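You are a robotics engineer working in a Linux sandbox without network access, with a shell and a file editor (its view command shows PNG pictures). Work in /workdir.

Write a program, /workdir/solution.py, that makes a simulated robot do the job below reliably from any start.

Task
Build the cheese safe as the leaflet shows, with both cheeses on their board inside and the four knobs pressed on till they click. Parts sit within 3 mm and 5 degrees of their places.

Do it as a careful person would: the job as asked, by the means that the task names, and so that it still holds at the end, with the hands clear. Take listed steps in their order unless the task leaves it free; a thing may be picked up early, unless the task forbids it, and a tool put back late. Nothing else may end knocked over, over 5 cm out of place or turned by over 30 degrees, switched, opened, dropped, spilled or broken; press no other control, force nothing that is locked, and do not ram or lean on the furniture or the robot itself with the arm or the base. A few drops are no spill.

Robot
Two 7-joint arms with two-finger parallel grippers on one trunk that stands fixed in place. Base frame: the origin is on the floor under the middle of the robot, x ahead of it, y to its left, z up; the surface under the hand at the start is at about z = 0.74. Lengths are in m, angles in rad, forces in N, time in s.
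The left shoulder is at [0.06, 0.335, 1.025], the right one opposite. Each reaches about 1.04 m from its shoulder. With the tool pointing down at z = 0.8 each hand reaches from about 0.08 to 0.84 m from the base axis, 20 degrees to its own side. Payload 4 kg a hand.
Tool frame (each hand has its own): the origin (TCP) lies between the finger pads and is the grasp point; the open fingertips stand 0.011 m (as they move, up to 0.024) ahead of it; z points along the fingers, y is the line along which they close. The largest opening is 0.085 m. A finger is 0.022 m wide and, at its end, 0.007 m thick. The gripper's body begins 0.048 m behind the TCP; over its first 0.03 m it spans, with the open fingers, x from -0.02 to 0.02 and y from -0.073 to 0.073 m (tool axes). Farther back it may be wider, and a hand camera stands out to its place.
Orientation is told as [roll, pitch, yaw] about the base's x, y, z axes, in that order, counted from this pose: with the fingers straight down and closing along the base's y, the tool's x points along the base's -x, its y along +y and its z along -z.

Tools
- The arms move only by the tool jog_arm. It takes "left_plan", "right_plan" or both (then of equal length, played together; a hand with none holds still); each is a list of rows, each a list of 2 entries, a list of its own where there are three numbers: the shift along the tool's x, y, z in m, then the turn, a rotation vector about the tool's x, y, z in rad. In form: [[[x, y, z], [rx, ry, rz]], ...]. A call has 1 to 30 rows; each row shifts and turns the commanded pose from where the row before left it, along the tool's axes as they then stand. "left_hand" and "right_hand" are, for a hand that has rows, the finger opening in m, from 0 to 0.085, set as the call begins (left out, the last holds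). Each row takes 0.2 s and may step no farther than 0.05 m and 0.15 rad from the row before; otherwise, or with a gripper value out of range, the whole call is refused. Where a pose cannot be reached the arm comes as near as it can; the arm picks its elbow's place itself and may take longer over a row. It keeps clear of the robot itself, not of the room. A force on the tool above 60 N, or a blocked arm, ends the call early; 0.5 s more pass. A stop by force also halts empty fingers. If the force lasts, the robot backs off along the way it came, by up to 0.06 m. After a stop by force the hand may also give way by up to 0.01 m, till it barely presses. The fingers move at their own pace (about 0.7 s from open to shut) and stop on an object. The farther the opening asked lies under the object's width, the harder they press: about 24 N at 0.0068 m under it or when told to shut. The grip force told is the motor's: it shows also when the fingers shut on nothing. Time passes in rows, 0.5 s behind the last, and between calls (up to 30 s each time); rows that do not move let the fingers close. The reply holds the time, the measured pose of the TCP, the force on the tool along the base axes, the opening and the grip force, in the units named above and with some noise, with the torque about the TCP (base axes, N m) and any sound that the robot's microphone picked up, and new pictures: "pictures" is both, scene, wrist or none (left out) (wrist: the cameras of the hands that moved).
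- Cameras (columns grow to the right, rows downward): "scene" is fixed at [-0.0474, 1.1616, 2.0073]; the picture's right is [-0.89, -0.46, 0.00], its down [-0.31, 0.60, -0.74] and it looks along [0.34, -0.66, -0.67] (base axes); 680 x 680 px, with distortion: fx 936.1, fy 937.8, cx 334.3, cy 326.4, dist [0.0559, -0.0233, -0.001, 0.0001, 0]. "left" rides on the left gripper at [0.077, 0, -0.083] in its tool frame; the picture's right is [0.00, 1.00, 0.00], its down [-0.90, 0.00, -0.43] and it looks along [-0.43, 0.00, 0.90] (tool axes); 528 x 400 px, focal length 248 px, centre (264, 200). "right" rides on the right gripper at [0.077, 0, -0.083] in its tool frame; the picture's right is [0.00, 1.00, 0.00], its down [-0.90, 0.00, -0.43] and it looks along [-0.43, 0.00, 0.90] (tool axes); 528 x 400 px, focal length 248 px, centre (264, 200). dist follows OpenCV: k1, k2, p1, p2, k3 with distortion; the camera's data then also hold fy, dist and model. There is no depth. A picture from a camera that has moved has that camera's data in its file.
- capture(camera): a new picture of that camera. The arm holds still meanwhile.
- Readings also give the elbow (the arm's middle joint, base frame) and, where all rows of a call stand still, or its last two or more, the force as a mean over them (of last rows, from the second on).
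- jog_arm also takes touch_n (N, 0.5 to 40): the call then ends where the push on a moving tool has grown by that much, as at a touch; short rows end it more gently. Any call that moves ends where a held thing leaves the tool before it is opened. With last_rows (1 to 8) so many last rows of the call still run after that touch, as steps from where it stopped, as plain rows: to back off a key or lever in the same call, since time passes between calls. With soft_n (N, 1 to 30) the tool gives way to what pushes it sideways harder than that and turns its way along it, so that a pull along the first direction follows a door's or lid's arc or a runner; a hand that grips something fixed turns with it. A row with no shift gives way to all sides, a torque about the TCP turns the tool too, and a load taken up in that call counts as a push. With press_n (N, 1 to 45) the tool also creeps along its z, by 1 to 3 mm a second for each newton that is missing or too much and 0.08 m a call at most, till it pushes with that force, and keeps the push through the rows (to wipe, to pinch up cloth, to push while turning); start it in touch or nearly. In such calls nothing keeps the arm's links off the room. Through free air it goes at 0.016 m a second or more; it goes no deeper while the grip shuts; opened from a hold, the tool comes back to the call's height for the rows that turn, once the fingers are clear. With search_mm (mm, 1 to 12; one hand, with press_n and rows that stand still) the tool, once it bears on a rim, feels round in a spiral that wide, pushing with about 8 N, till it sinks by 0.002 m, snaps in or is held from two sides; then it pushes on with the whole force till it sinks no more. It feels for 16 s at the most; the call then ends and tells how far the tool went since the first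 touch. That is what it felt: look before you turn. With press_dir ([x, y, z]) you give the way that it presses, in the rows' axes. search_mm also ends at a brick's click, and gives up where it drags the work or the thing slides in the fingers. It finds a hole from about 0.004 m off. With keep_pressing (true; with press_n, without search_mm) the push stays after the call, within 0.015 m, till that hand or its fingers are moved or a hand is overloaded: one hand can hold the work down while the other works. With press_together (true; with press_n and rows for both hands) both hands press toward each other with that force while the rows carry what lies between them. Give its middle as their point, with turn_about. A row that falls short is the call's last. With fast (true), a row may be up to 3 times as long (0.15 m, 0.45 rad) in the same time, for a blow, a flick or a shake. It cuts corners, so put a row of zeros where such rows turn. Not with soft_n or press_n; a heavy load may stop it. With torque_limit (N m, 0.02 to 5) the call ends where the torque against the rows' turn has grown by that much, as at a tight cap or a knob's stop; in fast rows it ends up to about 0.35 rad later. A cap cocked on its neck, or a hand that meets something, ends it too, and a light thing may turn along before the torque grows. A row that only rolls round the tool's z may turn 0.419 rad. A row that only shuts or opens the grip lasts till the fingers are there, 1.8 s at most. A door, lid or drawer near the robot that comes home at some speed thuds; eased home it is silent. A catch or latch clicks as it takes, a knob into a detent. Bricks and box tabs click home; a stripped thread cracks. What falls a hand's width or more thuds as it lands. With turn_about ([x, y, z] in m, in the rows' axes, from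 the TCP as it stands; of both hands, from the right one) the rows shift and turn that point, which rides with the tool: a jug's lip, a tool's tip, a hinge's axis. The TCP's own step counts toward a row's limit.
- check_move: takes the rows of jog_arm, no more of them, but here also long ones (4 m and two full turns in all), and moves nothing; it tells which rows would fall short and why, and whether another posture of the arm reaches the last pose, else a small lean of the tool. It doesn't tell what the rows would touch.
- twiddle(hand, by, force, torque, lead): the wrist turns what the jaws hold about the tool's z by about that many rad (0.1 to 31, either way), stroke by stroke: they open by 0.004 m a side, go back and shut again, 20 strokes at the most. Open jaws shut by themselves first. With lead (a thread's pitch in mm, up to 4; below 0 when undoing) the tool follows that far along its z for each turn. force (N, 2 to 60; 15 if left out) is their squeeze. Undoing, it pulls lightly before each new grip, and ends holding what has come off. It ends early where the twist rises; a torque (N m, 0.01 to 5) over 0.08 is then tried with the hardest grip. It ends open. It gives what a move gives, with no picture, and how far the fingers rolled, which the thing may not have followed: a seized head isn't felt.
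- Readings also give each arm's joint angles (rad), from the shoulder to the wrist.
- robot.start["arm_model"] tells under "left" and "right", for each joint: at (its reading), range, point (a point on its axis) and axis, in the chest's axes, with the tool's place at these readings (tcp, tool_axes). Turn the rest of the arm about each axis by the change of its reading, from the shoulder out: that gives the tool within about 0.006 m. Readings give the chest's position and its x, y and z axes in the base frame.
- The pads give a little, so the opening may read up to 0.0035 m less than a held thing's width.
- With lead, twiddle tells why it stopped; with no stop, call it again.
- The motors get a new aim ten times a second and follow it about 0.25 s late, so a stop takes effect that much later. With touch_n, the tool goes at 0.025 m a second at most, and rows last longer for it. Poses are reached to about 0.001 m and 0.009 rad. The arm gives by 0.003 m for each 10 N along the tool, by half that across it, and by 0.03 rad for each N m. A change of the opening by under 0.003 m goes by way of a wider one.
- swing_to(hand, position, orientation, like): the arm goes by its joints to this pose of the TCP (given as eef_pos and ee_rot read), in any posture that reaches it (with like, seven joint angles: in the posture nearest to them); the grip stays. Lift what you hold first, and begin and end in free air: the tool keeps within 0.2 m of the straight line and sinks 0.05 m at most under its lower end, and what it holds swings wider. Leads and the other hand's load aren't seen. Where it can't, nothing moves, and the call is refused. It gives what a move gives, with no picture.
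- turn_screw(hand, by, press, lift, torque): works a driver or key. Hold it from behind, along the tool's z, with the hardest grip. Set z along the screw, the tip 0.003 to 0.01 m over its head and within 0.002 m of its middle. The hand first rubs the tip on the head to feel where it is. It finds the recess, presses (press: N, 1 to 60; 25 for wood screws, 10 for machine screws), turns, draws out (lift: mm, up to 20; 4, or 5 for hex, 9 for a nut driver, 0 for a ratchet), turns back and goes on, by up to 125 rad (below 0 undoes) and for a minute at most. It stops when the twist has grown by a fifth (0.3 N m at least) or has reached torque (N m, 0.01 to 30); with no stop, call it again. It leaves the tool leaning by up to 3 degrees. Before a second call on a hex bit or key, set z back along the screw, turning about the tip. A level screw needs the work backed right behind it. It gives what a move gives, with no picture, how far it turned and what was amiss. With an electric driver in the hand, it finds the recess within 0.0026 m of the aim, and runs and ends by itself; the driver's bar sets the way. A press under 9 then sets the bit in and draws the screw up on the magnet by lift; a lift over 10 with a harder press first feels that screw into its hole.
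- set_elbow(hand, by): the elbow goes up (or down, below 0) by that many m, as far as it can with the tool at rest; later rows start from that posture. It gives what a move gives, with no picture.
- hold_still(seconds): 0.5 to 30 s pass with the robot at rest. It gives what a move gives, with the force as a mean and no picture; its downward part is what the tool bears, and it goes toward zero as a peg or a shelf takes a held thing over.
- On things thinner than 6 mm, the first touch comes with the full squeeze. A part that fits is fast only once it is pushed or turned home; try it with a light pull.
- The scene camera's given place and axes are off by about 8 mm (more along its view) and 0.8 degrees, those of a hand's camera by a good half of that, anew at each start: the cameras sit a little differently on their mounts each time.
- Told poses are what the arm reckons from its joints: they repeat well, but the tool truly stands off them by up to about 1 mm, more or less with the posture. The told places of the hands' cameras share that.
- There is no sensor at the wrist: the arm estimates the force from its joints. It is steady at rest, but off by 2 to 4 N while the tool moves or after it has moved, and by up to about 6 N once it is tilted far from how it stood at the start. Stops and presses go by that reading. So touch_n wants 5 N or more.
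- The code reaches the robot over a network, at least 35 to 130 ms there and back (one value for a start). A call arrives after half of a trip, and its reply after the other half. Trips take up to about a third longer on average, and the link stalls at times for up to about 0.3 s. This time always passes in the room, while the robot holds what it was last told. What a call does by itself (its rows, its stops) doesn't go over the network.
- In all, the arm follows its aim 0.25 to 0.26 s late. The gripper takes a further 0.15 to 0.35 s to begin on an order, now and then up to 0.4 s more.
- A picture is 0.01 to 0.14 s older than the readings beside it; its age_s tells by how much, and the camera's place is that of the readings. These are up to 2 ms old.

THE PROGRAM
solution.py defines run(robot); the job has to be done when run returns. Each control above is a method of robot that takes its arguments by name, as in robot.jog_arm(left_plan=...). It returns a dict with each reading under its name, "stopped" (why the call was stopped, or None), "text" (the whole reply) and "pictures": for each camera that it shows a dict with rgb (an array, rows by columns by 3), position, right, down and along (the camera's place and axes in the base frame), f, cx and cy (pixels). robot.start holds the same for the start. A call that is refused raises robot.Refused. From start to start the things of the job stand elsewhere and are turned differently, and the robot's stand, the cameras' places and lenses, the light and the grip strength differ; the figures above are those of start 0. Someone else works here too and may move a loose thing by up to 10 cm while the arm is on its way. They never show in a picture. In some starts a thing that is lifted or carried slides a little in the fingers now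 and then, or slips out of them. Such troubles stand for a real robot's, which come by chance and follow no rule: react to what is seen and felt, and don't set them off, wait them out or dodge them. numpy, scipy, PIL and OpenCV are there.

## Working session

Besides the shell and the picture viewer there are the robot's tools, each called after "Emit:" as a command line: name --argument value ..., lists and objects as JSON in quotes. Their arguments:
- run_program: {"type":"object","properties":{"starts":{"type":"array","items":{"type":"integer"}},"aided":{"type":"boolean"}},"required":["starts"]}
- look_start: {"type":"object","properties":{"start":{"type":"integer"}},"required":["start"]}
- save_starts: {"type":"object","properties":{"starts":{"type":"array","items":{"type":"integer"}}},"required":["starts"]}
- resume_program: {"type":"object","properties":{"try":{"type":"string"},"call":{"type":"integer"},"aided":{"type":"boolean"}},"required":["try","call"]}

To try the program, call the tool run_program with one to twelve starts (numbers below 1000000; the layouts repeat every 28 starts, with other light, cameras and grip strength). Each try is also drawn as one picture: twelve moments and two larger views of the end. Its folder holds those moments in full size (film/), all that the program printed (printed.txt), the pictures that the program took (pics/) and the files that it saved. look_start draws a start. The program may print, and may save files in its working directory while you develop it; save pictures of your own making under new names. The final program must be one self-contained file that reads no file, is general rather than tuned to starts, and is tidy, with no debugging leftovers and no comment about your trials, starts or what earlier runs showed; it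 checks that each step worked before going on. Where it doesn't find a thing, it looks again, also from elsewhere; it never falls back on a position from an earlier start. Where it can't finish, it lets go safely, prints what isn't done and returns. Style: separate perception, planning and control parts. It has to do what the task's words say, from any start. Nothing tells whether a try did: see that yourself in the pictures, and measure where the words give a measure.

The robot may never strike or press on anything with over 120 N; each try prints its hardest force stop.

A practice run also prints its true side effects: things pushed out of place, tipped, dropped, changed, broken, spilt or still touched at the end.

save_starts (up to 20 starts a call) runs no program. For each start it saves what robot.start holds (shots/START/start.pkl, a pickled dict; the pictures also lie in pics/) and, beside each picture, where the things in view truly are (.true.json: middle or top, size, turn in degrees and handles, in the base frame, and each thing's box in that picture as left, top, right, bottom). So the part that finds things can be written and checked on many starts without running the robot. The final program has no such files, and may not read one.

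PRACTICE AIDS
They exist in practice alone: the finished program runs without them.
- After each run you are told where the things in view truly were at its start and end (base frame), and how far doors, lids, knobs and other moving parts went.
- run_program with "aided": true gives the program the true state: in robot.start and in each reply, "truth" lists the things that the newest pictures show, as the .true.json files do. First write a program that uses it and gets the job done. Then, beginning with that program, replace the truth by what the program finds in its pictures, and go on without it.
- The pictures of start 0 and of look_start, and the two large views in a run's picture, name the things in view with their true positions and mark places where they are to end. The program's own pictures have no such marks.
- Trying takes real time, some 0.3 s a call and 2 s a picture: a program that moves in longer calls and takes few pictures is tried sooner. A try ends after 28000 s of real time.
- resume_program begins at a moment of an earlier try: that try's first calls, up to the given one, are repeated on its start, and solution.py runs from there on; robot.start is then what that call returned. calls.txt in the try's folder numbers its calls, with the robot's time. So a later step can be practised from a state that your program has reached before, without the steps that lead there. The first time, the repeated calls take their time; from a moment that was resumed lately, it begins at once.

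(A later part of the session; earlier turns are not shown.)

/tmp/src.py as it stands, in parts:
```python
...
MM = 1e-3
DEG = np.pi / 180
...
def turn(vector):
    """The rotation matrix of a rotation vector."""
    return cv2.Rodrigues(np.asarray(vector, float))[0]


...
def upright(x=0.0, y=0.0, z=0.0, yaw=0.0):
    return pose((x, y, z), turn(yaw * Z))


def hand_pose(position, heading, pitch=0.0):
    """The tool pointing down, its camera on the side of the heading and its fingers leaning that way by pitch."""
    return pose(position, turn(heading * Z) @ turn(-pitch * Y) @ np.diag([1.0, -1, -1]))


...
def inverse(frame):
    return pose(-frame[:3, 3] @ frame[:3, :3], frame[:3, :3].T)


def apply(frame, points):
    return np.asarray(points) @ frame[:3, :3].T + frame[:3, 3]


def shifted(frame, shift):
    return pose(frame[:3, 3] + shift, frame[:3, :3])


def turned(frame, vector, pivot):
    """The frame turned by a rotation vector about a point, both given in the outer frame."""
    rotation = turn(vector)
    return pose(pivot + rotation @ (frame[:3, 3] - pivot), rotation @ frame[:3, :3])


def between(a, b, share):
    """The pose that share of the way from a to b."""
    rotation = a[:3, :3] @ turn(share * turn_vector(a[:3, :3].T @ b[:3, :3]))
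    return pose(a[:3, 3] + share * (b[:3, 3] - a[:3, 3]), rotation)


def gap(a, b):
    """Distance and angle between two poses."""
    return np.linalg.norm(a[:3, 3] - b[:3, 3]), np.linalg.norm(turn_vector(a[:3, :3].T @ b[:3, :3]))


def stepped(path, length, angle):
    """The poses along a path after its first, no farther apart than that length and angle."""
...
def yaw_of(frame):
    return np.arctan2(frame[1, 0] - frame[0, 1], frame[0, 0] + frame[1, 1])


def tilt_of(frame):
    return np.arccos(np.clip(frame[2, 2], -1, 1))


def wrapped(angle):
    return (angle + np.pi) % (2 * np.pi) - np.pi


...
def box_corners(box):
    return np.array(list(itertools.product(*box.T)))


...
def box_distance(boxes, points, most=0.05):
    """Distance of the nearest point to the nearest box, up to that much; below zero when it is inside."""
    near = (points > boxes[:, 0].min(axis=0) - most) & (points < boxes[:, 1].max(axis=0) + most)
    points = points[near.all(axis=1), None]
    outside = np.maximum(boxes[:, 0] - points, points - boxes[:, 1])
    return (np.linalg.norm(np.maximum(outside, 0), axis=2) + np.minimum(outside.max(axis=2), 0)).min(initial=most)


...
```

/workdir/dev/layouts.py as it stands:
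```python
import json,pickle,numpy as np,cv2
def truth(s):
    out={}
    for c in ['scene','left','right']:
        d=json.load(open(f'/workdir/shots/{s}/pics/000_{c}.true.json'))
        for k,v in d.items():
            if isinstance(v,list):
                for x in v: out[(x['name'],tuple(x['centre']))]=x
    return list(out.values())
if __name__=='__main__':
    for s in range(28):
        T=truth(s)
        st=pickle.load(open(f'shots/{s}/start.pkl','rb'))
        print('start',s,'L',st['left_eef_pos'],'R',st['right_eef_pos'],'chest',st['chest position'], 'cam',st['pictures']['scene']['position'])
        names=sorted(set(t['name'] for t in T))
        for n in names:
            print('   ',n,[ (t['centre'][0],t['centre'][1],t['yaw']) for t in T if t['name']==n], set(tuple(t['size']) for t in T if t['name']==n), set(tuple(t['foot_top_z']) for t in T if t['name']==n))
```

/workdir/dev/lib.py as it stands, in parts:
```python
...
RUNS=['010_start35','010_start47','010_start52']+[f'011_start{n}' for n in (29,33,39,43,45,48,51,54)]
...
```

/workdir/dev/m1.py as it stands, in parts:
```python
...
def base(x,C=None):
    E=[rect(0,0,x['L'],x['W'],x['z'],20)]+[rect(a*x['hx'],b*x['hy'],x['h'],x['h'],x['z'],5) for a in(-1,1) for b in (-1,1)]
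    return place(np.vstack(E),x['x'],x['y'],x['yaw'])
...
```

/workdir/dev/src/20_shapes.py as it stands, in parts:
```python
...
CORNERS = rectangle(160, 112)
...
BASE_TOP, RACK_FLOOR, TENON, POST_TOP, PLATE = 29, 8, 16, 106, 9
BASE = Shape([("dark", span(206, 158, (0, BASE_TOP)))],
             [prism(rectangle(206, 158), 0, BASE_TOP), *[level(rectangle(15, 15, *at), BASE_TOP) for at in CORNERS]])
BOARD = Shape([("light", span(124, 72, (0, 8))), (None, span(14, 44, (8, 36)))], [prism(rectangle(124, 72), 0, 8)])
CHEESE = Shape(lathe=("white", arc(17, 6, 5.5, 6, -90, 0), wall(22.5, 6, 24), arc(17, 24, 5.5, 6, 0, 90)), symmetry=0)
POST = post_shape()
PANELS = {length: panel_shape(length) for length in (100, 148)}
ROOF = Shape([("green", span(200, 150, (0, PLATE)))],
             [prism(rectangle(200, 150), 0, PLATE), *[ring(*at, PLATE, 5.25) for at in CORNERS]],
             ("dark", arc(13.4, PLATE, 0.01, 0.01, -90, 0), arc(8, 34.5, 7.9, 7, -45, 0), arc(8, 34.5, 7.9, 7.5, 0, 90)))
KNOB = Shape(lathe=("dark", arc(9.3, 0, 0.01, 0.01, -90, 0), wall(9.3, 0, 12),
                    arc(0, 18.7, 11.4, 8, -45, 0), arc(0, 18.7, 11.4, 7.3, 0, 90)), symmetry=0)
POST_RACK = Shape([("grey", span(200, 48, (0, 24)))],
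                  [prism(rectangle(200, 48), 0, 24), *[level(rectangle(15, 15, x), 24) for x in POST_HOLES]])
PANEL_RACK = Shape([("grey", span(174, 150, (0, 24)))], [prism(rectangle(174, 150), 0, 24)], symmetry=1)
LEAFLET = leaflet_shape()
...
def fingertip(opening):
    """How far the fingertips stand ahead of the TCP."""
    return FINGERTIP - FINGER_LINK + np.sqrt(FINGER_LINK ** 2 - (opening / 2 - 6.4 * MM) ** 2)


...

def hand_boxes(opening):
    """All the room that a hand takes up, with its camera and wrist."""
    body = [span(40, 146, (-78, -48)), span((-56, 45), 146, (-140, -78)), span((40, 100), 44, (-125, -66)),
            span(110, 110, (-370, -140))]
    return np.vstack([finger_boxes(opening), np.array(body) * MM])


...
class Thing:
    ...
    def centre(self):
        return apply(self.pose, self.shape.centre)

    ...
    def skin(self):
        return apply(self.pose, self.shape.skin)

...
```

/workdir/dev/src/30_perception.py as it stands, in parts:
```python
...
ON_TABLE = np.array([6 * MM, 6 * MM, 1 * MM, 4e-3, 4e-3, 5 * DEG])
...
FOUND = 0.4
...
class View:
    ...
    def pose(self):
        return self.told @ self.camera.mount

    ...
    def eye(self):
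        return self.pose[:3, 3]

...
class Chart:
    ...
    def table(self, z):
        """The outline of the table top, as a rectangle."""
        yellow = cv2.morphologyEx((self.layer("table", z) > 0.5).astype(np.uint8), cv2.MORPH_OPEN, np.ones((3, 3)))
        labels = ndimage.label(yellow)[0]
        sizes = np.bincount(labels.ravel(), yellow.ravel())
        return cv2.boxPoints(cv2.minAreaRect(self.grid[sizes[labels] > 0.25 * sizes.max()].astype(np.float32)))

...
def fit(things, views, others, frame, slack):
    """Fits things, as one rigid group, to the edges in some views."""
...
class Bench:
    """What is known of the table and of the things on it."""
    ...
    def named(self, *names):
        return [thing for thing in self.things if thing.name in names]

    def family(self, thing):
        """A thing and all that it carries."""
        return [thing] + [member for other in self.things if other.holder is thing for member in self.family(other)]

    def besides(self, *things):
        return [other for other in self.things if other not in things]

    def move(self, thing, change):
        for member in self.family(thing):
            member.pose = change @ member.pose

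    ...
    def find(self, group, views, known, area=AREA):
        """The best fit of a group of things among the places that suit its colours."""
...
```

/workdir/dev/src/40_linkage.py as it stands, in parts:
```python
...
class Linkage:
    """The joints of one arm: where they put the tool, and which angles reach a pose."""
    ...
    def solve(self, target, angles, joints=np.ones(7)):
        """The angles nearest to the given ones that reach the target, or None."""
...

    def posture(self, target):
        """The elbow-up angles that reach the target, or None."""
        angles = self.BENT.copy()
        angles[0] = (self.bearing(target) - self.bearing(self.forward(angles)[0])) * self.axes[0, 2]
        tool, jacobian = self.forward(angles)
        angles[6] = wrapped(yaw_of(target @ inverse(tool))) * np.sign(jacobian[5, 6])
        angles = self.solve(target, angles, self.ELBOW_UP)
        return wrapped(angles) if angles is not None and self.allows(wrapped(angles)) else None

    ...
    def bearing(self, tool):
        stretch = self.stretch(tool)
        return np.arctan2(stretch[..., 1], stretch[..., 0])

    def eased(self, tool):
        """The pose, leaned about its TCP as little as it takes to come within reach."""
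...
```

View /workdir/dev/layouts.png

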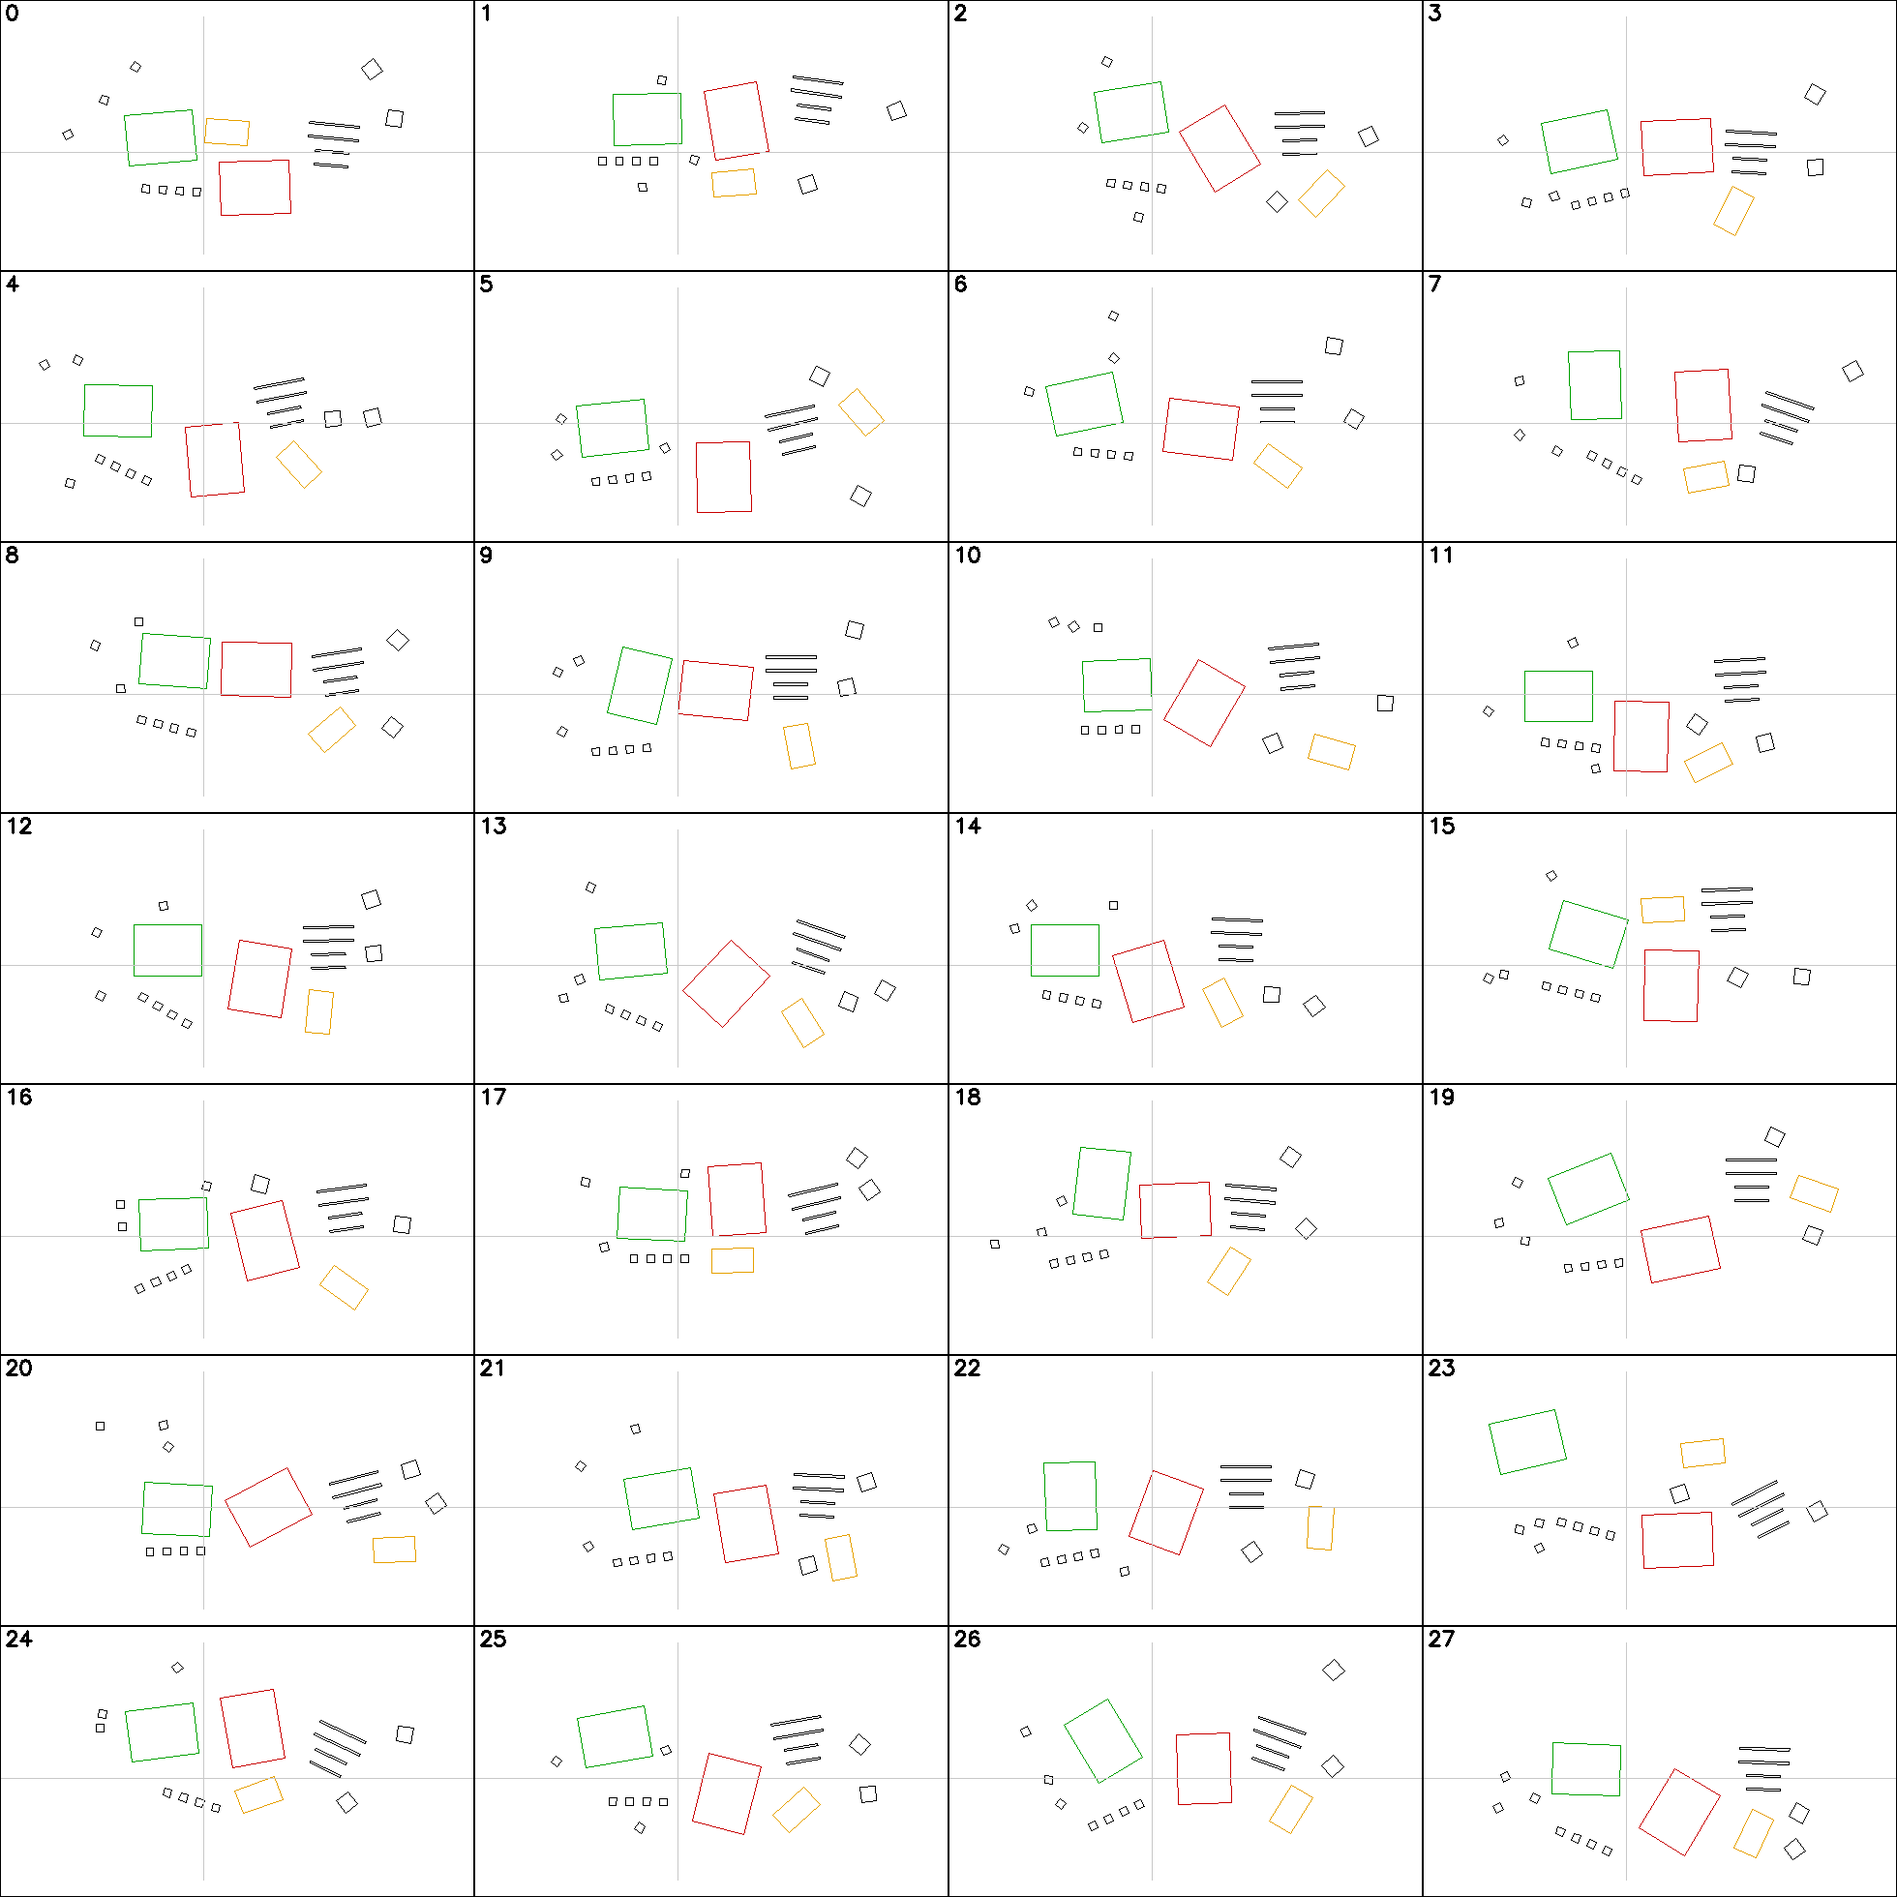

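```bash
cd /workdir; python - <<'E'
import re
p='dev/src/30_perception.py';s=open(p).read()
s=re.sub(r'\n *_log\d?\(.*\)','',s)
s+='''
    def track(self, thing, views, slack=ON_TABLE):
        """Refits a thing, with all that it carries, near where it is thought to be; tells whether it is there."""
        if thing.holder is None and tilt_of(thing.pose) < 0.1:
            self.move(thing, upright(*thing.pose[:2, 3], self.height, yaw_of(thing.pose)) @ inverse(thing.pose))
        group = self.family(thing)
        found = fit(group, views, self.besides(*group), thing.pose, slack)
        if found.support > FOUND:
            self.move(thing, found.change)
        return found.support > FOUND

    def track_held(self, thing, view, pads, slack):
        """Refits a thing that may have slid or turned between the pads; tells whether it is there."""
        found = fit([thing], [view], [], pads, slack)
        if found.support > FOUND:
            self.move(thing, found.change)
        return found.support > FOUND

    def relocate(self, thing, views, distance):
        """Searches the views for a thing that has been moved by up to that distance; tells whether it is found."""
        group = self.family(thing)
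        reach = distance + np.linalg.norm(thing.shape.size[:2]) / 2
        found = self.find(group, views, self.besides(*group), (thing.centre[:2] - reach, thing.centre[:2] + reach))
        if found.support > FOUND:
            self.move(thing, found.change)
        return found.support > FOUND
'''
open(p,'w').write(s)
E
cat > dev/src/45_planner.py <<'E'


@dataclass(eq=False)
class Grip:
    """Where the point between the pads sits in a thing's frame, and how wide the thing is there."""
    pads: np.ndarray
    width: float
    opening: float
    cost: float

    @cached_property
    def tool(self):
        return self.pads @ pose((10 * MM - fingertip(self.width)) * Z)


@dataclass(eq=False)
class Handling:
    """How a kind of thing is gripped and how it goes into its seat; the measures are in mm."""
    height: float
    widths: tuple
    spare: float
    depth: float
    forward: float = 0
    steepest: float = 60
    lean: float = 0

    @cached_property
    def grips(self):
        """All grips, at headings spread evenly round the thing; those that hide its foot from the camera cost more."""
        grips = []
        for (index, width), pitch in itertools.product(enumerate(self.widths), range(-40, 61, 5)):
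            heading = 2 * np.pi * index / len(self.widths)
            pads = hand_pose(turn(heading * Z) @ (self.forward * MM, 0, self.height * MM), heading, pitch * DEG)
            grips.append(Grip(pads, width * MM, (width + self.spare) * MM, max(pitch - self.steepest, 0) / 20))
        return grips


HANDLING = {
    "board": Handling(height=26, widths=(44, 14) * 2, spare=24, depth=5),
    "cheese": Handling(height=18, widths=(45,) * 24, spare=22, depth=0),
    "post": Handling(height=86, widths=(22,) * 4, spare=14, depth=TENON, steepest=15),
    "short panel": Handling(height=80, widths=(6, 6), spare=16, depth=90, steepest=5, lean=13 * DEG),
    "long panel": Handling(height=80, widths=(6, 6), spare=16, depth=90, forward=24, steepest=5, lean=13 * DEG),
    "roof": Handling(height=32, widths=(32,) * 24, spare=24, depth=21),
    "knob": Handling(height=18, widths=(23,) * 24, spare=22, depth=12),
}


@dataclass(eq=False)
class Seat:
    """A place in the safe: what belongs there, its pose on the base, and the seats whose parts guide it."""
    name: str
    offset: np.ndarray
    guides: tuple = ()
    part: Thing = None

    def goal(self, base):
        """The pose for the part, after where its guides really stand."""
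        goal = base.pose @ self.offset
        if not self.guides:
            return goal
        tops = [guide.part.shape.size[2] * Z for guide in self.guides]
        meant = np.array([apply(base.pose @ guide.offset, top) @ (1, 1j, 0) for guide, top in zip(self.guides, tops)])
        found = np.array([apply(guide.part.pose, top) @ (1, 1j, 0) for guide, top in zip(self.guides, tops)])
        yaw = np.angle(np.vdot(meant - meant.mean(), found - found.mean()))
        shift = found.mean() - meant.mean()
        return shifted(turned(goal, yaw * Z, goal[:3, 3]), (shift.real, shift.imag, 0))

    def hover(self):
        """How far above its goal the part is clear of all that it has to pass."""
        return (HANDLING[self.name].depth + (29 if "panel" in self.name else 15)) * MM


def leaflet_steps():
    """The seats of each step on the leaflet."""
    def seat(name, x, y, z, yaw=0.0, guides=()):
        return Seat(name, upright(x * MM, y * MM, z * MM, yaw), tuple(guides))

    def panel(name, index):
        ends = posts[index - 1], posts[index]
        return seat(name, *(CORNERS[index - 1] + CORNERS[index]) / 2, BASE_TOP, (index + 1) * np.pi / 2, ends)

    eaves = BASE_TOP - TENON + POST_TOP
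    board = [seat("board", 0, 0, BASE_TOP)]
    cheeses = [seat("cheese", x, 0, BASE_TOP + 8, guides=board) for x in (-34, 34)]
    posts = [seat("post", *at, BASE_TOP - TENON, index * np.pi / 2) for index, at in enumerate(CORNERS)]
    knobs = [seat("knob", *at, eaves + PLATE, guides=[post]) for at, post in zip(CORNERS, posts)]
    return [board, cheeses, posts, [panel("short panel", 0), panel("short panel", 2)],
            [panel("long panel", 1), panel("long panel", 3)], [seat("roof", 0, 0, eaves, guides=posts)], knobs]


def likenesses(shape):
    """The turns about its axis that leave a thing as it was."""
    return [upright(yaw=yaw) for yaw in np.linspace(0, 2 * np.pi, shape.symmetry or 24, endpoint=False)]


@dataclass
class Transfer:
    """Which arm takes which thing by which grip, and how the thing is turned in its goal."""
    cost: float
    arm: "Arm"
    thing: Thing
    grip: Grip
    likeness: np.ndarray


class Planner:
    """Chooses grips and paths among the things on the bench."""

    DRAW = 25 * MM

    def __init__(self, bench):
        self.bench = bench

    def room(self, tools, opening, points, load=None):
        """The least distance that the hand, and the load in it, keep from the points and from the table."""
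        bodies = [(hand_boxes(opening), np.eye(4))] + ([(load[0].shape.boxes, load[1])] if load else [])
        room = 0.05
        for tool, (boxes, frame) in itertools.product(tools, bodies):
            room = box_distance(boxes, apply(inverse(tool @ frame), points), max(room, MM))
            if room < 0:
                break
        return room

    def strain(self, linkage, tools, rise, lean=0.0):
        """How awkward each of some poses is, coming straight down by rise; endless where it is out of reach."""
        tools = np.asarray(tools)
        stretch = linkage.stretch(tools)
        over = np.maximum(np.linalg.norm(stretch, axis=-1), np.linalg.norm(stretch + rise * Z, axis=-1)) - linkage.REACH
        wrist = wrapped(np.arctan2(tools[..., 1, 0], tools[..., 0, 0]) - linkage.bearing(tools))
        tilt = np.arccos(np.clip(-tools[..., 2, 2], -1, 1))
        cost = tilt ** 2 + 0.01 * wrist ** 2 + 3 * np.maximum(over + 0.015, 0) + 15 * np.maximum(over, 0)
        return np.where((over <= lean * linkage.WRIST) & (tilt < 65 * DEG), cost, np.inf)

    def crowding(self, linkage, tool, opening, rise, close, others):
        """A cost for how near the hand comes to things on its way down to a pose; endless where it can't go."""
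        if linkage.posture(linkage.eased(tool)) is None or linkage.posture(linkage.eased(shifted(tool, rise * Z))) is None:
            return np.inf
        tools = [linkage.eased(shifted(tool, height * Z)) for height in (0, 0.012, 0.025, 0.05, 0.08, 0.12, 0.17)]
        corners = np.vstack([box_corners(box) for box in hand_boxes(opening)])
        if apply(tools[0], corners)[:, 2].min() < self.bench.height + MM or self.room(tools[:3], opening, close) < MM:
            return np.inf
        room = self.room(tools, opening, others)
        return np.inf if room < 2 * MM else max(12 * MM - room, 0) ** 2 * 4e3

    def transfer(self, arms, things, goal, hover, support=None):
        """The easiest way to bring one of the things, which are alike, to the goal; None if there is none."""
        handling, turns = HANDLING[things[0].name], likenesses(things[0].shape)
        grips = np.array([grip.tool for grip in handling.grips])
        options = []
        for arm in arms:
            setting = self.strain(arm.linkage, (goal @ turns)[:, None] @ grips, hover)
            for thing in things:
                taking = self.strain(arm.linkage, thing.pose @ grips, self.DRAW, handling.lean)
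                costs = setting + taking + [grip.cost for grip in handling.grips]
                options += [Transfer(costs[row, column], arm, thing, handling.grips[column], turns[row])
                            for row, column in np.argwhere(np.isfinite(costs))]
        skins, known, best = {thing: thing.skin for thing in self.bench.things}, {}, None

        def crowding(option, place, rise, holder):
            tool = place @ option.grip.tool
            key = option.arm, option.thing, tuple(tool[:3].round(3).ravel() + 0)
            if key not in known:
                close = np.vstack([apply(place, option.thing.shape.skin), *([skins[holder]] if holder else [])])
                others = np.vstack([skin for thing, skin in skins.items() if thing not in (option.thing, holder)])
                known[key] = self.crowding(option.arm.linkage, tool, option.grip.opening, rise, close, others)
            return known[key]

        for option in sorted(options, key=lambda option: option.cost):
            if best and option.cost >= best.cost:
                break
            option.cost += crowding(option, option.thing.pose, self.DRAW, option.thing.holder)
            if np.isfinite(option.cost):
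                option.cost += crowding(option, goal @ option.likeness, hover, support)
            if option.cost < (best.cost if best else np.inf):
                best = option
        return best

    def route(self, linkage, angles, start, end, opening, load=None):
        """A path that rises, crosses over all things on the way and comes down to the end; None if there is none."""
        things = self.bench.besides(load[0] if load else None)
        points = np.vstack([thing.skin for thing in things])
        lowest = max(start[2, 3], end[2, 3])
        if not load and gap(start, end)[0] > 0.1:
            lowest = max(lowest, *[thing.skin[:, 2].max() + 0.05 for thing in things if thing.shape is not LEAFLET])
        least = yaw_of(end @ inverse(start))
        for spin, height in itertools.product((least, least - np.copysign(2 * np.pi, least)), lowest + np.arange(14) * 0.02):
            first, last = (shifted(tool, (height - tool[2, 3]) * Z) for tool in (start, end))
            unspun = turned(last, -spin * Z, last[:3, 3])
            count = int(max(gap(first, last)[0] / 0.03, (abs(spin) + gap(first, unspun)[1]) / 0.13)) + 1
            across = [between(first, unspun, share) for share in np.linspace(0, 1, count + 1)]
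            across = [linkage.eased(turned(tool, spin * Z * index / count, tool[:3, 3])) for index, tool in enumerate(across)]
            ends = self.room([start, end], opening, points, load)
            if self.room(across, opening, points, load) < min(0.02, ends - MM):
                continue
            up, down = ([linkage.eased(tool) for tool in stepped(leg, 0.04, 0.13)] for leg in ([start, first], [last, end]))
            path = up + across[1:] + down
            if linkage.follows(path, angles):
                return path
        return None
E
python - <<'E'
p='/workdir/dev/src/40_linkage.py';s=open(p).read()
s=s.replace('''    def posture(self, target):''','''    def follows(self, path, angles):
        """Whether the joints stay in their ranges along a path."""
        for target in path:
            angles = self.solve(target, angles)
            if angles is None or np.any((angles < self.low + 0.015) | (angles > self.high - 0.015)):
                return False
        return True

    def posture(self, target):''')
open(p,'w').write(s)
p='/workdir/dev/src/20_shapes.py';s=open(p).read()
s=s.replace("def hand_boxes(opening):","@lru_cache(maxsize=64)\ndef hand_boxes(opening):")
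open(p,'w').write(s)
E
cat > dev/p1.py <<'E'
# offline: plan the whole job on the true layouts
from lib import *
import sys,os
NAMES={'cheese safe base':'base','corner post':'post','short gauze panel':'short panel','long gauze panel':'long panel','cheese board':'board','small goat cheese':'cheese','cheese safe roof':'roof','wooden knob':'knob'}
SH={'base':BASE,'post':POST,'short panel':PANELS[100],'long panel':PANELS[148],'board':BOARD,'cheese':CHEESE,'roof':ROOF,'knob':KNOB}
def bench_of(s):
    B=Bench();B.outline=np.array([[.35,-.9],[1.15,-.9],[1.15,.7],[.35,.7]],np.float32)
    for t in truth(s):
        n=NAMES[t['name']];B.things.append(Thing(n,SH[n],upright(*t['centre'][:2],t['foot_top_z'][0],t['yaw']*DEG)))
    P=B.named('post');c=np.mean([p.centre for p in P],0);d=max((p.centre-c for p in P),key=np.linalg.norm)
    r=Thing('post rack',POST_RACK,upright(*c[:2],.74,np.arctan2(d[1],d[0])));B.things.append(r)
    for p in P:p.holder=r
    P=B.named('short panel','long panel');c=np.mean([p.centre for p in P],0)
    r=Thing('panel rack',PANEL_RACK,upright(*c[:2],.74,yaw_of(P[0].pose)));B.things.append(r)
    for p in P:p.holder=r
    for r in RUNS:
        if int(r.split('start')[1])%28==s:
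            T,B.outline=pickle.load(open(f'/tmp/bench_{r}.pkl','rb'))
            B.things=[t for t in B.things if t.name!='knob']+[Thing(n,{'knob':KNOB,'leaflet':LEAFLET}[n],p) for n,p in T if n in('knob','leaflet')]
    return B
class A:
    def __init__(s,st,side):
        s.side=side;s.linkage=Linkage(st['arm_model'][side],pose(st['chest position'],np.array(st['chest axes']).T))
def pitch(g): return np.degrees(np.arcsin(g.pads[2,0]))
if __name__=='__main__':
  for s in map(int,sys.argv[1:]):
    st=pickle.load(open(f'/workdir/shots/{s}/start.pkl','rb'));arms=[A(st,'left'),A(st,'right')];B=bench_of(s);P=Planner(B);base=B.named('base')[0];out=[];t0=time.time()
    steps=leaflet_steps()
    for step in steps:
        for seat in sorted(step,key=lambda x:-x.goal(base)[0,3]):
            free=[t for t in B.named(seat.name) if t not in B.family(base)]
            if not free: continue
            T=P.transfer(arms,free,seat.goal(base),seat.hover(),base)
            if T is None:
                out.append(seat.name[:2]+':NONE');th=free[0]
            else:
                th=T.thing;L=T.arm.linkage;a=L.eased(shifted(th.pose@T.grip.tool,P.DRAW*Z));b=shifted(seat.goal(base)@T.likeness@T.grip.tool,seat.hover()*Z)
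                r=P.route(L,L.posture(a),a,b,T.grip.width,(th,inverse(T.grip.tool)))
                out.append(f'{seat.name[:2]}:{T.arm.side[0]}{pitch(T.grip):.0f}'+(f'({T.cost:.1f})' if T.cost>.5 else '')+('' if r else '!R'))
            th.pose=seat.goal(base);th.holder=base;seat.part=th
            if seat.name=='board' and hasattr(P,'haul'):
                sh=P.haul(arms,base,sum(steps[2:],[]));B.move(base,pose(sh));out.append(str((sh[:2]*1e3).round()))
    print(s,' '.join(out),f'{time.time()-t0:.0f}s',flush=True)
E
cd dev; ls /tmp/bench_* | wc -l; export OMP_NUM_THREADS=1; (python p1.py $(seq 0 13) > /tmp/a.txt 2>&1 &  python p1.py $(seq 14 27) > /tmp/b.txt 2>&1; wait); cat /tmp/a.txt /tmp/b.txt
```

```text
11
0 bo:r0 ch:r0 ch:r15 po:r0 po:r0 po:l0 po:l0 sh:r0 sh:r0 lo:r0 lo:r0 ro:l0 kn:l10 kn:l0 kn:l15 2s
1 bo:r0 ch:r0 ch:r5 po:NONE po:r5 po:r0 po:r5 sh:NONE sh:r0 lo:r5 lo:r5(0.9) ro:r10 kn:r10 kn:r10 kn:r0 kn:l15 2s
2 bo:r0 ch:r0 ch:r0 po:r0 po:r0 po:r0 po:r0 sh:r0 sh:r0 lo:r0 lo:r0 ro:r10 kn:r0 kn:l10 kn:l20 1s
3 bo:r0 ch:r0 ch:r5 po:r0 po:r0 po:r0 po:r0 sh:r0 sh:r0 lo:r0 lo:r0 ro:r5 kn:r0 kn:r5 kn:l15 3s
4 bo:r0 ch:r0 ch:r0 po:l0 po:r0 po:r0 po:l0 sh:r0 sh:r0 lo:r0 lo:r0 ro:l0 kn:l0 kn:l5 kn:l5 2s
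5 bo:r0 ch:r0 ch:r0 po:r0 po:r0 po:l0 po:r0 sh:r0 sh:r0 lo:r0 lo:r0 ro:l0 kn:r0 kn:l0 kn:l0 kn:l0 3s
6 bo:r0 ch:r0 ch:r15 po:r0 po:r0 po:l0 po:r0 sh:r0 sh:r0 lo:r0 lo:r0 ro:l5 kn:l5 kn:l20 kn:l30(0.7) 2s
7 bo:r0 ch:r0 ch:r10 po:r0 po:r0 po:r0 po:r0 sh:r5 sh:r0 lo:r0 lo:r0 ro:r10 kn:r0 kn:r-5 kn:r20 kn:l5 2s
8 bo:r0 ch:r0 ch:r5 po:r5 po:r0 po:r0 po:r0 sh:r5 sh:r0 lo:r-15 lo:r0 ro:r10 kn:r15 kn:l35(0.9) kn:l10 1s
9 bo:r0 ch:r0 ch:r10 po:r0 po:r0 po:r0 po:r0 sh:r0 sh:r0 lo:r0 lo:r0 ro:r5 kn:l5 kn:r15 kn:l0 2s
10 bo:r0 ch:r0 ch:r0 po:r0 po:r0 po:r0 po:r0 sh:r0 sh:r0 lo:r0 lo:r0 ro:r5 kn:l15 kn:l20 kn:l10 2s
11 bo:l0 ch:r0 ch:r0 po:r0 po:l0 po:r0 po:r0 sh:r0 sh:r0 lo:r0 lo:r0 ro:l0 kn:l0 kn:l0 kn:l5 kn:r-15 8s
12 bo:r0 ch:r0 ch:r5 po:r0 po:r0 po:r0 po:l0 sh:r0 sh:r0 lo:r0 lo:r0 ro:r5 kn:l10 kn:r10 kn:l0 2s
13 bo:r0 ch:r0 ch:r0 po:r0 po:r0 po:r0 po:r0 sh:r0 sh:r0 lo:r0 lo:r0 ro:l5 kn:r15 kn:l15 kn:l0 3s
14 bo:r0 ch:r0 ch:r0 po:l0 po:r5 po:r0 po:l0 sh:r5 sh:r0 lo:r0 lo:r0 ro:l0 kn:l0 kn:l5 kn:l10 2s
15 bo:r5 ch:r0 ch:r0 po:r0 po:r0 po:r5 po:l0 sh:r0 sh:r0 lo:r0 lo:r0(1.1) ro:l0 kn:l5 kn:l15 kn:l0 kn:l20 2s
16 bo:r0 ch:r0 ch:r0 po:r0 po:r0 po:r0 po:r0 sh:r0 sh:r0 lo:r0 lo:r0 ro:r5 kn:r10 kn:l10 kn:l10 2s
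17 bo:r0 ch:r5 ch:r15 po:r25(1.3) po:r10 po:r0 po:r0 sh:NONE sh:r0 lo:r5 lo:r0 ro:r5 kn:r10 kn:r25 kn:l20 kn:l10 2s
18 bo:r0 ch:r0 ch:r15 po:r0 po:l10 po:r-5 po:l0 sh:r0 sh:r-10 lo:r-30(0.6) lo:r0 ro:l10 kn:l25 kn:l10 kn:l10 2s
19 bo:r0 ch:r0 ch:NONE po:r0 po:r0 po:r0 po:r0 sh:r0 sh:r0 lo:r0 lo:r0(1.1) ro:l5 kn:r5 kn:l0 kn:l10 kn:l0 3s
20 bo:r0 ch:r0 ch:r0 po:r0 po:r0 po:r0 po:r0 sh:r0 sh:r0 lo:r0 lo:r0 ro:r0 kn:r25 kn:l5 kn:l25 kn:l20 2s
21 bo:r0 ch:r0 ch:r0 po:r0 po:r0 po:r0 po:r0 sh:r0 sh:r0 lo:r0 lo:r0 ro:r0 kn:r5 kn:l10 kn:l15 2s
22 bo:r0 ch:r0 ch:r0 po:r5 po:r0 po:r5 po:l0 sh:r0 sh:r0 lo:r0 lo:r0 ro:l0 kn:r5 kn:l10 kn:l0 2s
23 bo:r0 ch:r0 ch:r0 po:r0 po:r0 po:l0 po:l0 sh:r0 sh:r0 lo:r0 lo:r0 ro:l5 kn:r5 kn:l0 kn:l5 kn:l0 3s
24 bo:r5 ch:r10 ch:r0 po:r25(1.2) po:r20 po:r0 po:r0 sh:NONE sh:r0 lo:r15(0.7) lo:r-25 ro:r20 kn:r35(0.9) kn:l30(0.7) kn:l25(0.5) kn:l35(0.9) 2s
25 bo:r0 ch:r0 ch:r0 po:r0 po:r0 po:l0 po:r0 sh:r0 sh:r0 lo:r0 lo:r0 ro:l5 kn:r0 kn:r5 kn:l0 2s
26 bo:r0 ch:r0 ch:r35(0.8) po:r0 po:r0 po:r0 po:r0 sh:r5 sh:r0 lo:r0 lo:r0 ro:l15 kn:r10 kn:l15 kn:l10 kn:l25 2s
27 bo:r0 ch:r0 ch:r0 po:r0 po:r0 po:r0 po:l0 sh:r0 sh:r0 lo:r0 lo:r0 ro:l0 kn:l10 kn:l15 kn:l0 2s
```

```bash
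cd /workdir/dev; cat > /tmp/x.py <<'E'
from p1 import *
s=19;st=pickle.load(open(f'/workdir/shots/{s}/start.pkl','rb'));arms=[A(st,'left'),A(st,'right')];B=bench_of(s);P=Planner(B)
for t in B.things: print(t.name,t.pose[:3,3].round(3),round(yaw_of(t.pose)/DEG))
th=max(B.named('cheese'),key=lambda t:t.centre[0]);L=arms[1].linkage;H=HANDLING['cheese']
c=P.strain(L,th.pose@np.array([g.tool for g in H.grips]),P.DRAW)
for i in np.argsort(c)[:25]:
    g=H.grips[i];tool=th.pose@g.tool
    tools=[L.eased(shifted(tool,h*Z)) for h in (0,0.012,0.025,.05,.08,.12,.17)]
    print(round(c[i],2),round(pitch(g)),round(np.arctan2(tool[1,0],tool[0,0])/DEG),L.posture(tool) is not None,[(o.name,round(P.room(tools,g.opening,o.skin)*1e3)) for o in B.things if P.room(tools,g.opening,o.skin)<.012])
E
cp /tmp/x.py x.py; python x.py
```

```text
base [ 0.561 -0.161  0.74 ] -78
post [0.506 0.17  0.748] -84
post [0.511 0.121 0.748] -84
post [0.517 0.071 0.748] -84
post [0.522 0.021 0.748] -84
short panel [ 0.705 -0.371  0.748] -90
short panel [ 0.745 -0.371  0.748] -90
long panel [ 0.785 -0.371  0.748] -90
long panel [ 0.825 -0.37   0.748] -90
board [ 0.727 -0.556  0.74 ] 71
cheese [ 0.893 -0.439  0.74 ] -25
cheese [ 0.603 -0.551  0.74 ] -111
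roof [0.74 0.11 0.74] 112
post rack [0.514 0.096 0.74 ] -84
panel rack [ 0.765 -0.371  0.74 ] -90
leaflet [ 0.95  -0.185  0.741] -1
knob [0.757 0.32  0.74 ] 0
knob [0.587 0.296 0.74 ] 0
knob [0.638 0.374 0.74 ] 0
knob [0.58  0.163 0.74 ] 0
0.19 25 -10 True [('long panel', 4), ('long panel', -15), ('cheese', 12)]
0.19 25 5 True [('long panel', 1), ('long panel', -11), ('cheese', 11)]
0.21 25 -25 True [('long panel', -5), ('long panel', -15), ('cheese', 11)]
0.27 30 -10 True [('long panel', -6), ('long panel', -18), ('cheese', 12)]
0.27 30 5 True [('long panel', -8), ('long panel', -13), ('cheese', 11)]
0.28 30 -25 True [('long panel', -15), ('long panel', -20), ('cheese', 11)]
0.28 -25 -175 True [('short panel', 9), ('long panel', -19), ('long panel', -11), ('cheese', 11)]
0.28 30 20 True [('long panel', -14), ('long panel', -12), ('cheese', 12)]
0.28 -25 155 True [('short panel', 5), ('long panel', -20), ('long panel', -11), ('cheese', 11)]
0.29 -25 170 False [('short panel', -1), ('long panel', -19), ('long panel', -12), ('cheese', 12)]
0.29 30 -40 True [('long panel', -17), ('long panel', -20), ('cheese', 12)]
0.34 -30 -160 True [('long panel', -6), ('long panel', -12), ('cheese', 12)]
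0.34 -30 140 True [('long panel', -14), ('long panel', -16), ('cheese', 12), ('panel rack', 11)]
0.35 -30 155 True [('short panel', -2), ('long panel', -20), ('long panel', -16), ('cheese', 11), ('panel rack', 11)]
0.36 -30 -175 True [('short panel', 9), ('long panel', -19), ('long panel', -13), ('cheese', 11), ('panel rack', 11)]
0.37 -30 170 False [('short panel', -7), ('long panel', -19), ('long panel', -16), ('cheese', 12), ('panel rack', 11)]
0.37 35 -10 True [('long panel', -17), ('long panel', -20), ('cheese', 12)]
0.37 35 5 True [('long panel', -18), ('long panel', -15), ('cheese', 11)]
0.37 35 -25 True [('long panel', -23), ('long panel', -25), ('cheese', 11)]
0.38 35 20 True [('short panel', 4), ('long panel', -23), ('long panel', -13), ('cheese', 12)]
0.38 35 -40 True [('short panel', 5), ('long panel', -21), ('long panel', -25), ('cheese', 12), ('panel rack', 11)]
0.4 35 35 True [('long panel', -18), ('long panel', -13), ('cheese', 11)]
0.43 -35 140 True [('short panel', 8), ('long panel', -16), ('long panel', -20), ('cheese', 12), ('panel rack', 1)]
0.44 -35 -160 True [('long panel', -13), ('long panel', -13), ('cheese', 12), ('panel rack', 4)]
0.44 -35 -145 True [('long panel', -16), ('long panel', -13), ('cheese', 11)]
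```

```bash
cd /workdir; cat >> dev/src/45_planner.py <<'E'

    def shifts(self, carrier, longest):
        """The shifts by which a thing can slide over the table without meeting another, the shortest first."""
        points = np.vstack([thing.skin for thing in self.bench.besides(*self.bench.family(carrier))])

        def leeway(shift):
            place = shifted(carrier.pose, shift)
            corners = apply(place, box_corners(carrier.shape.boxes[0]))
            return min(box_distance(carrier.shape.boxes, apply(inverse(place), points)), *map(self.bench.margin, corners))

        least = min(12 * MM, leeway(0 * X) - MM)
        directions = [turn(angle * DEG * Z) @ X for angle in range(0, 360, 15)]
        for length in np.arange(0.01, longest + MM, 0.01):
            directions = [direction for direction in directions if leeway(length * direction) > least]
            yield from (length * direction for direction in directions)

    def base_shift(self, arms, base, seats):
        """How to slide the base so that the arms can fill all the seats; no shift where they can as it stands."""
        tools = [(seat.goal(base) @ likenesses(self.bench.named(seat.name)[0].shape))[:, None]
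                 @ np.array([grip.tool for grip in HANDLING[seat.name].grips]) for seat in seats]

        def hardest(shift):
            return max(min(self.strain(arm.linkage, pose(shift) @ poses, seat.hover()).min() for arm in arms)
                       for seat, poses in zip(seats, tools))

        if hardest(0 * X) < 0.45:
            return 0 * X
        nearer = [shift for shift in self.shifts(base, 0.16) if shift[0] < 0]
        return min([0 * X, *nearer], key=lambda shift: min(hardest(shift), 9) + 2 * np.linalg.norm(shift))

    def way_clearing(self, arms, things, goal, hover, support, racks):
        """A rack and a small shift of it after which one of the things can be brought to the goal; or None."""
        best, cost = None, np.inf
        for rack in racks:
            if min(np.linalg.norm(thing.centre - rack.centre) for thing in things) > 0.3:
                continue
            for shift in [shift for shift in self.shifts(rack, 0.04) if np.linalg.norm(shift) > 0.035]:
                self.bench.move(rack, pose(shift))
                transfer = self.transfer(arms, things, goal, hover, support)
                self.bench.move(rack, pose(-shift))
                if transfer and transfer.cost < cost:
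                    best, cost = (rack, shift), transfer.cost
        return best
E
python - <<'E'
p='/workdir/dev/p1.py';s=open(p).read()
s=s.replace("""            if T is None:
""","""            if T is None:
                w=P.way_clearing(arms,free,seat.goal(base),seat.hover(),base,B.named('panel rack','post rack'))
                if w: B.move(w[0],pose(w[1]));out.append(f'[{w[0].name} {(w[1]*1e3).round()}]');T=P.transfer(arms,free,seat.goal(base),seat.hover(),base)
            if T is None:
""").replace("hasattr(P,'haul')","1").replace("P.haul(arms,base,sum(steps[2:],[]))","P.base_shift(arms,base,[Seat(x.name,x.offset) for x in sum(steps[2:],[])])").replace("out.append(str((sh[:2]*1e3).round()))","out.append(str((sh[:2]*1e3).round()) if sh.any() else '')")
open(p,'w').write(s)
E
cd dev; export OMP_NUM_THREADS=1; (python p1.py 1 7 8 17 > /tmp/a.txt 2>&1 &  python p1.py 18 19 24 26 > /tmp/b.txt 2>&1; wait); cat /tmp/a.txt /tmp/b.txt
```

```text
1 bo:r0 [-68. -18.] ch:r0 ch:r5 po:r0 po:r0 po:r-5 po:l0 sh:r0 sh:r0 lo:r0 lo:r0(0.8) ro:r10 kn:r0 kn:r0 kn:r0 kn:l15 6s
7 bo:r0  ch:r0 ch:r10 po:r0 po:r0 po:r0 po:r0 sh:r5 sh:r0 lo:r0 lo:r0 ro:r10 kn:r0 kn:r-5 kn:r20 kn:l5 4s
8 bo:r0  ch:r0 ch:r5 po:r5 po:r0 po:r0 po:r0 sh:r5 sh:r0 lo:r-15 lo:r0 ro:r10 kn:r15 kn:l35(0.9) kn:l10 2s
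17 bo:r0 [-87. -23.] ch:r5 ch:r15 po:r0 po:r0 po:r0 po:r0 sh:r0 sh:r0 lo:r0 lo:r0 ro:r5 kn:r10 kn:r15 kn:l15 kn:l0 5s
18 bo:r0  ch:r0 ch:r15 po:r0 po:l10 po:r-5 po:l0 sh:r0 sh:r-10 lo:r-30(0.6) lo:r0 ro:l10 kn:l25 kn:l10 kn:l10 4s
19 bo:r0  ch:r0 [panel rack [-39.  10.   0.]] ch:r25(0.7) po:r0 po:r0 po:r0 po:r0 sh:r0 sh:r0 lo:r0 lo:r0 ro:l5 kn:r5 kn:l0 kn:l10 kn:l0 15s
24 bo:r5 [-126.  -34.] ch:r0 ch:r5 po:r0 po:r0 po:r0 po:r0 sh:r0 sh:r0 lo:r0 lo:r0 ro:l15 kn:l30(0.7) kn:l15 kn:l15 kn:l35(0.9) 4s
26 bo:r0  ch:r0 ch:r35(0.8) po:r0 po:r0 po:r0 po:r0 sh:r5 sh:r0 lo:r0 lo:r0 ro:l15 kn:r10 kn:l15 kn:l10 kn:l25 3s
```

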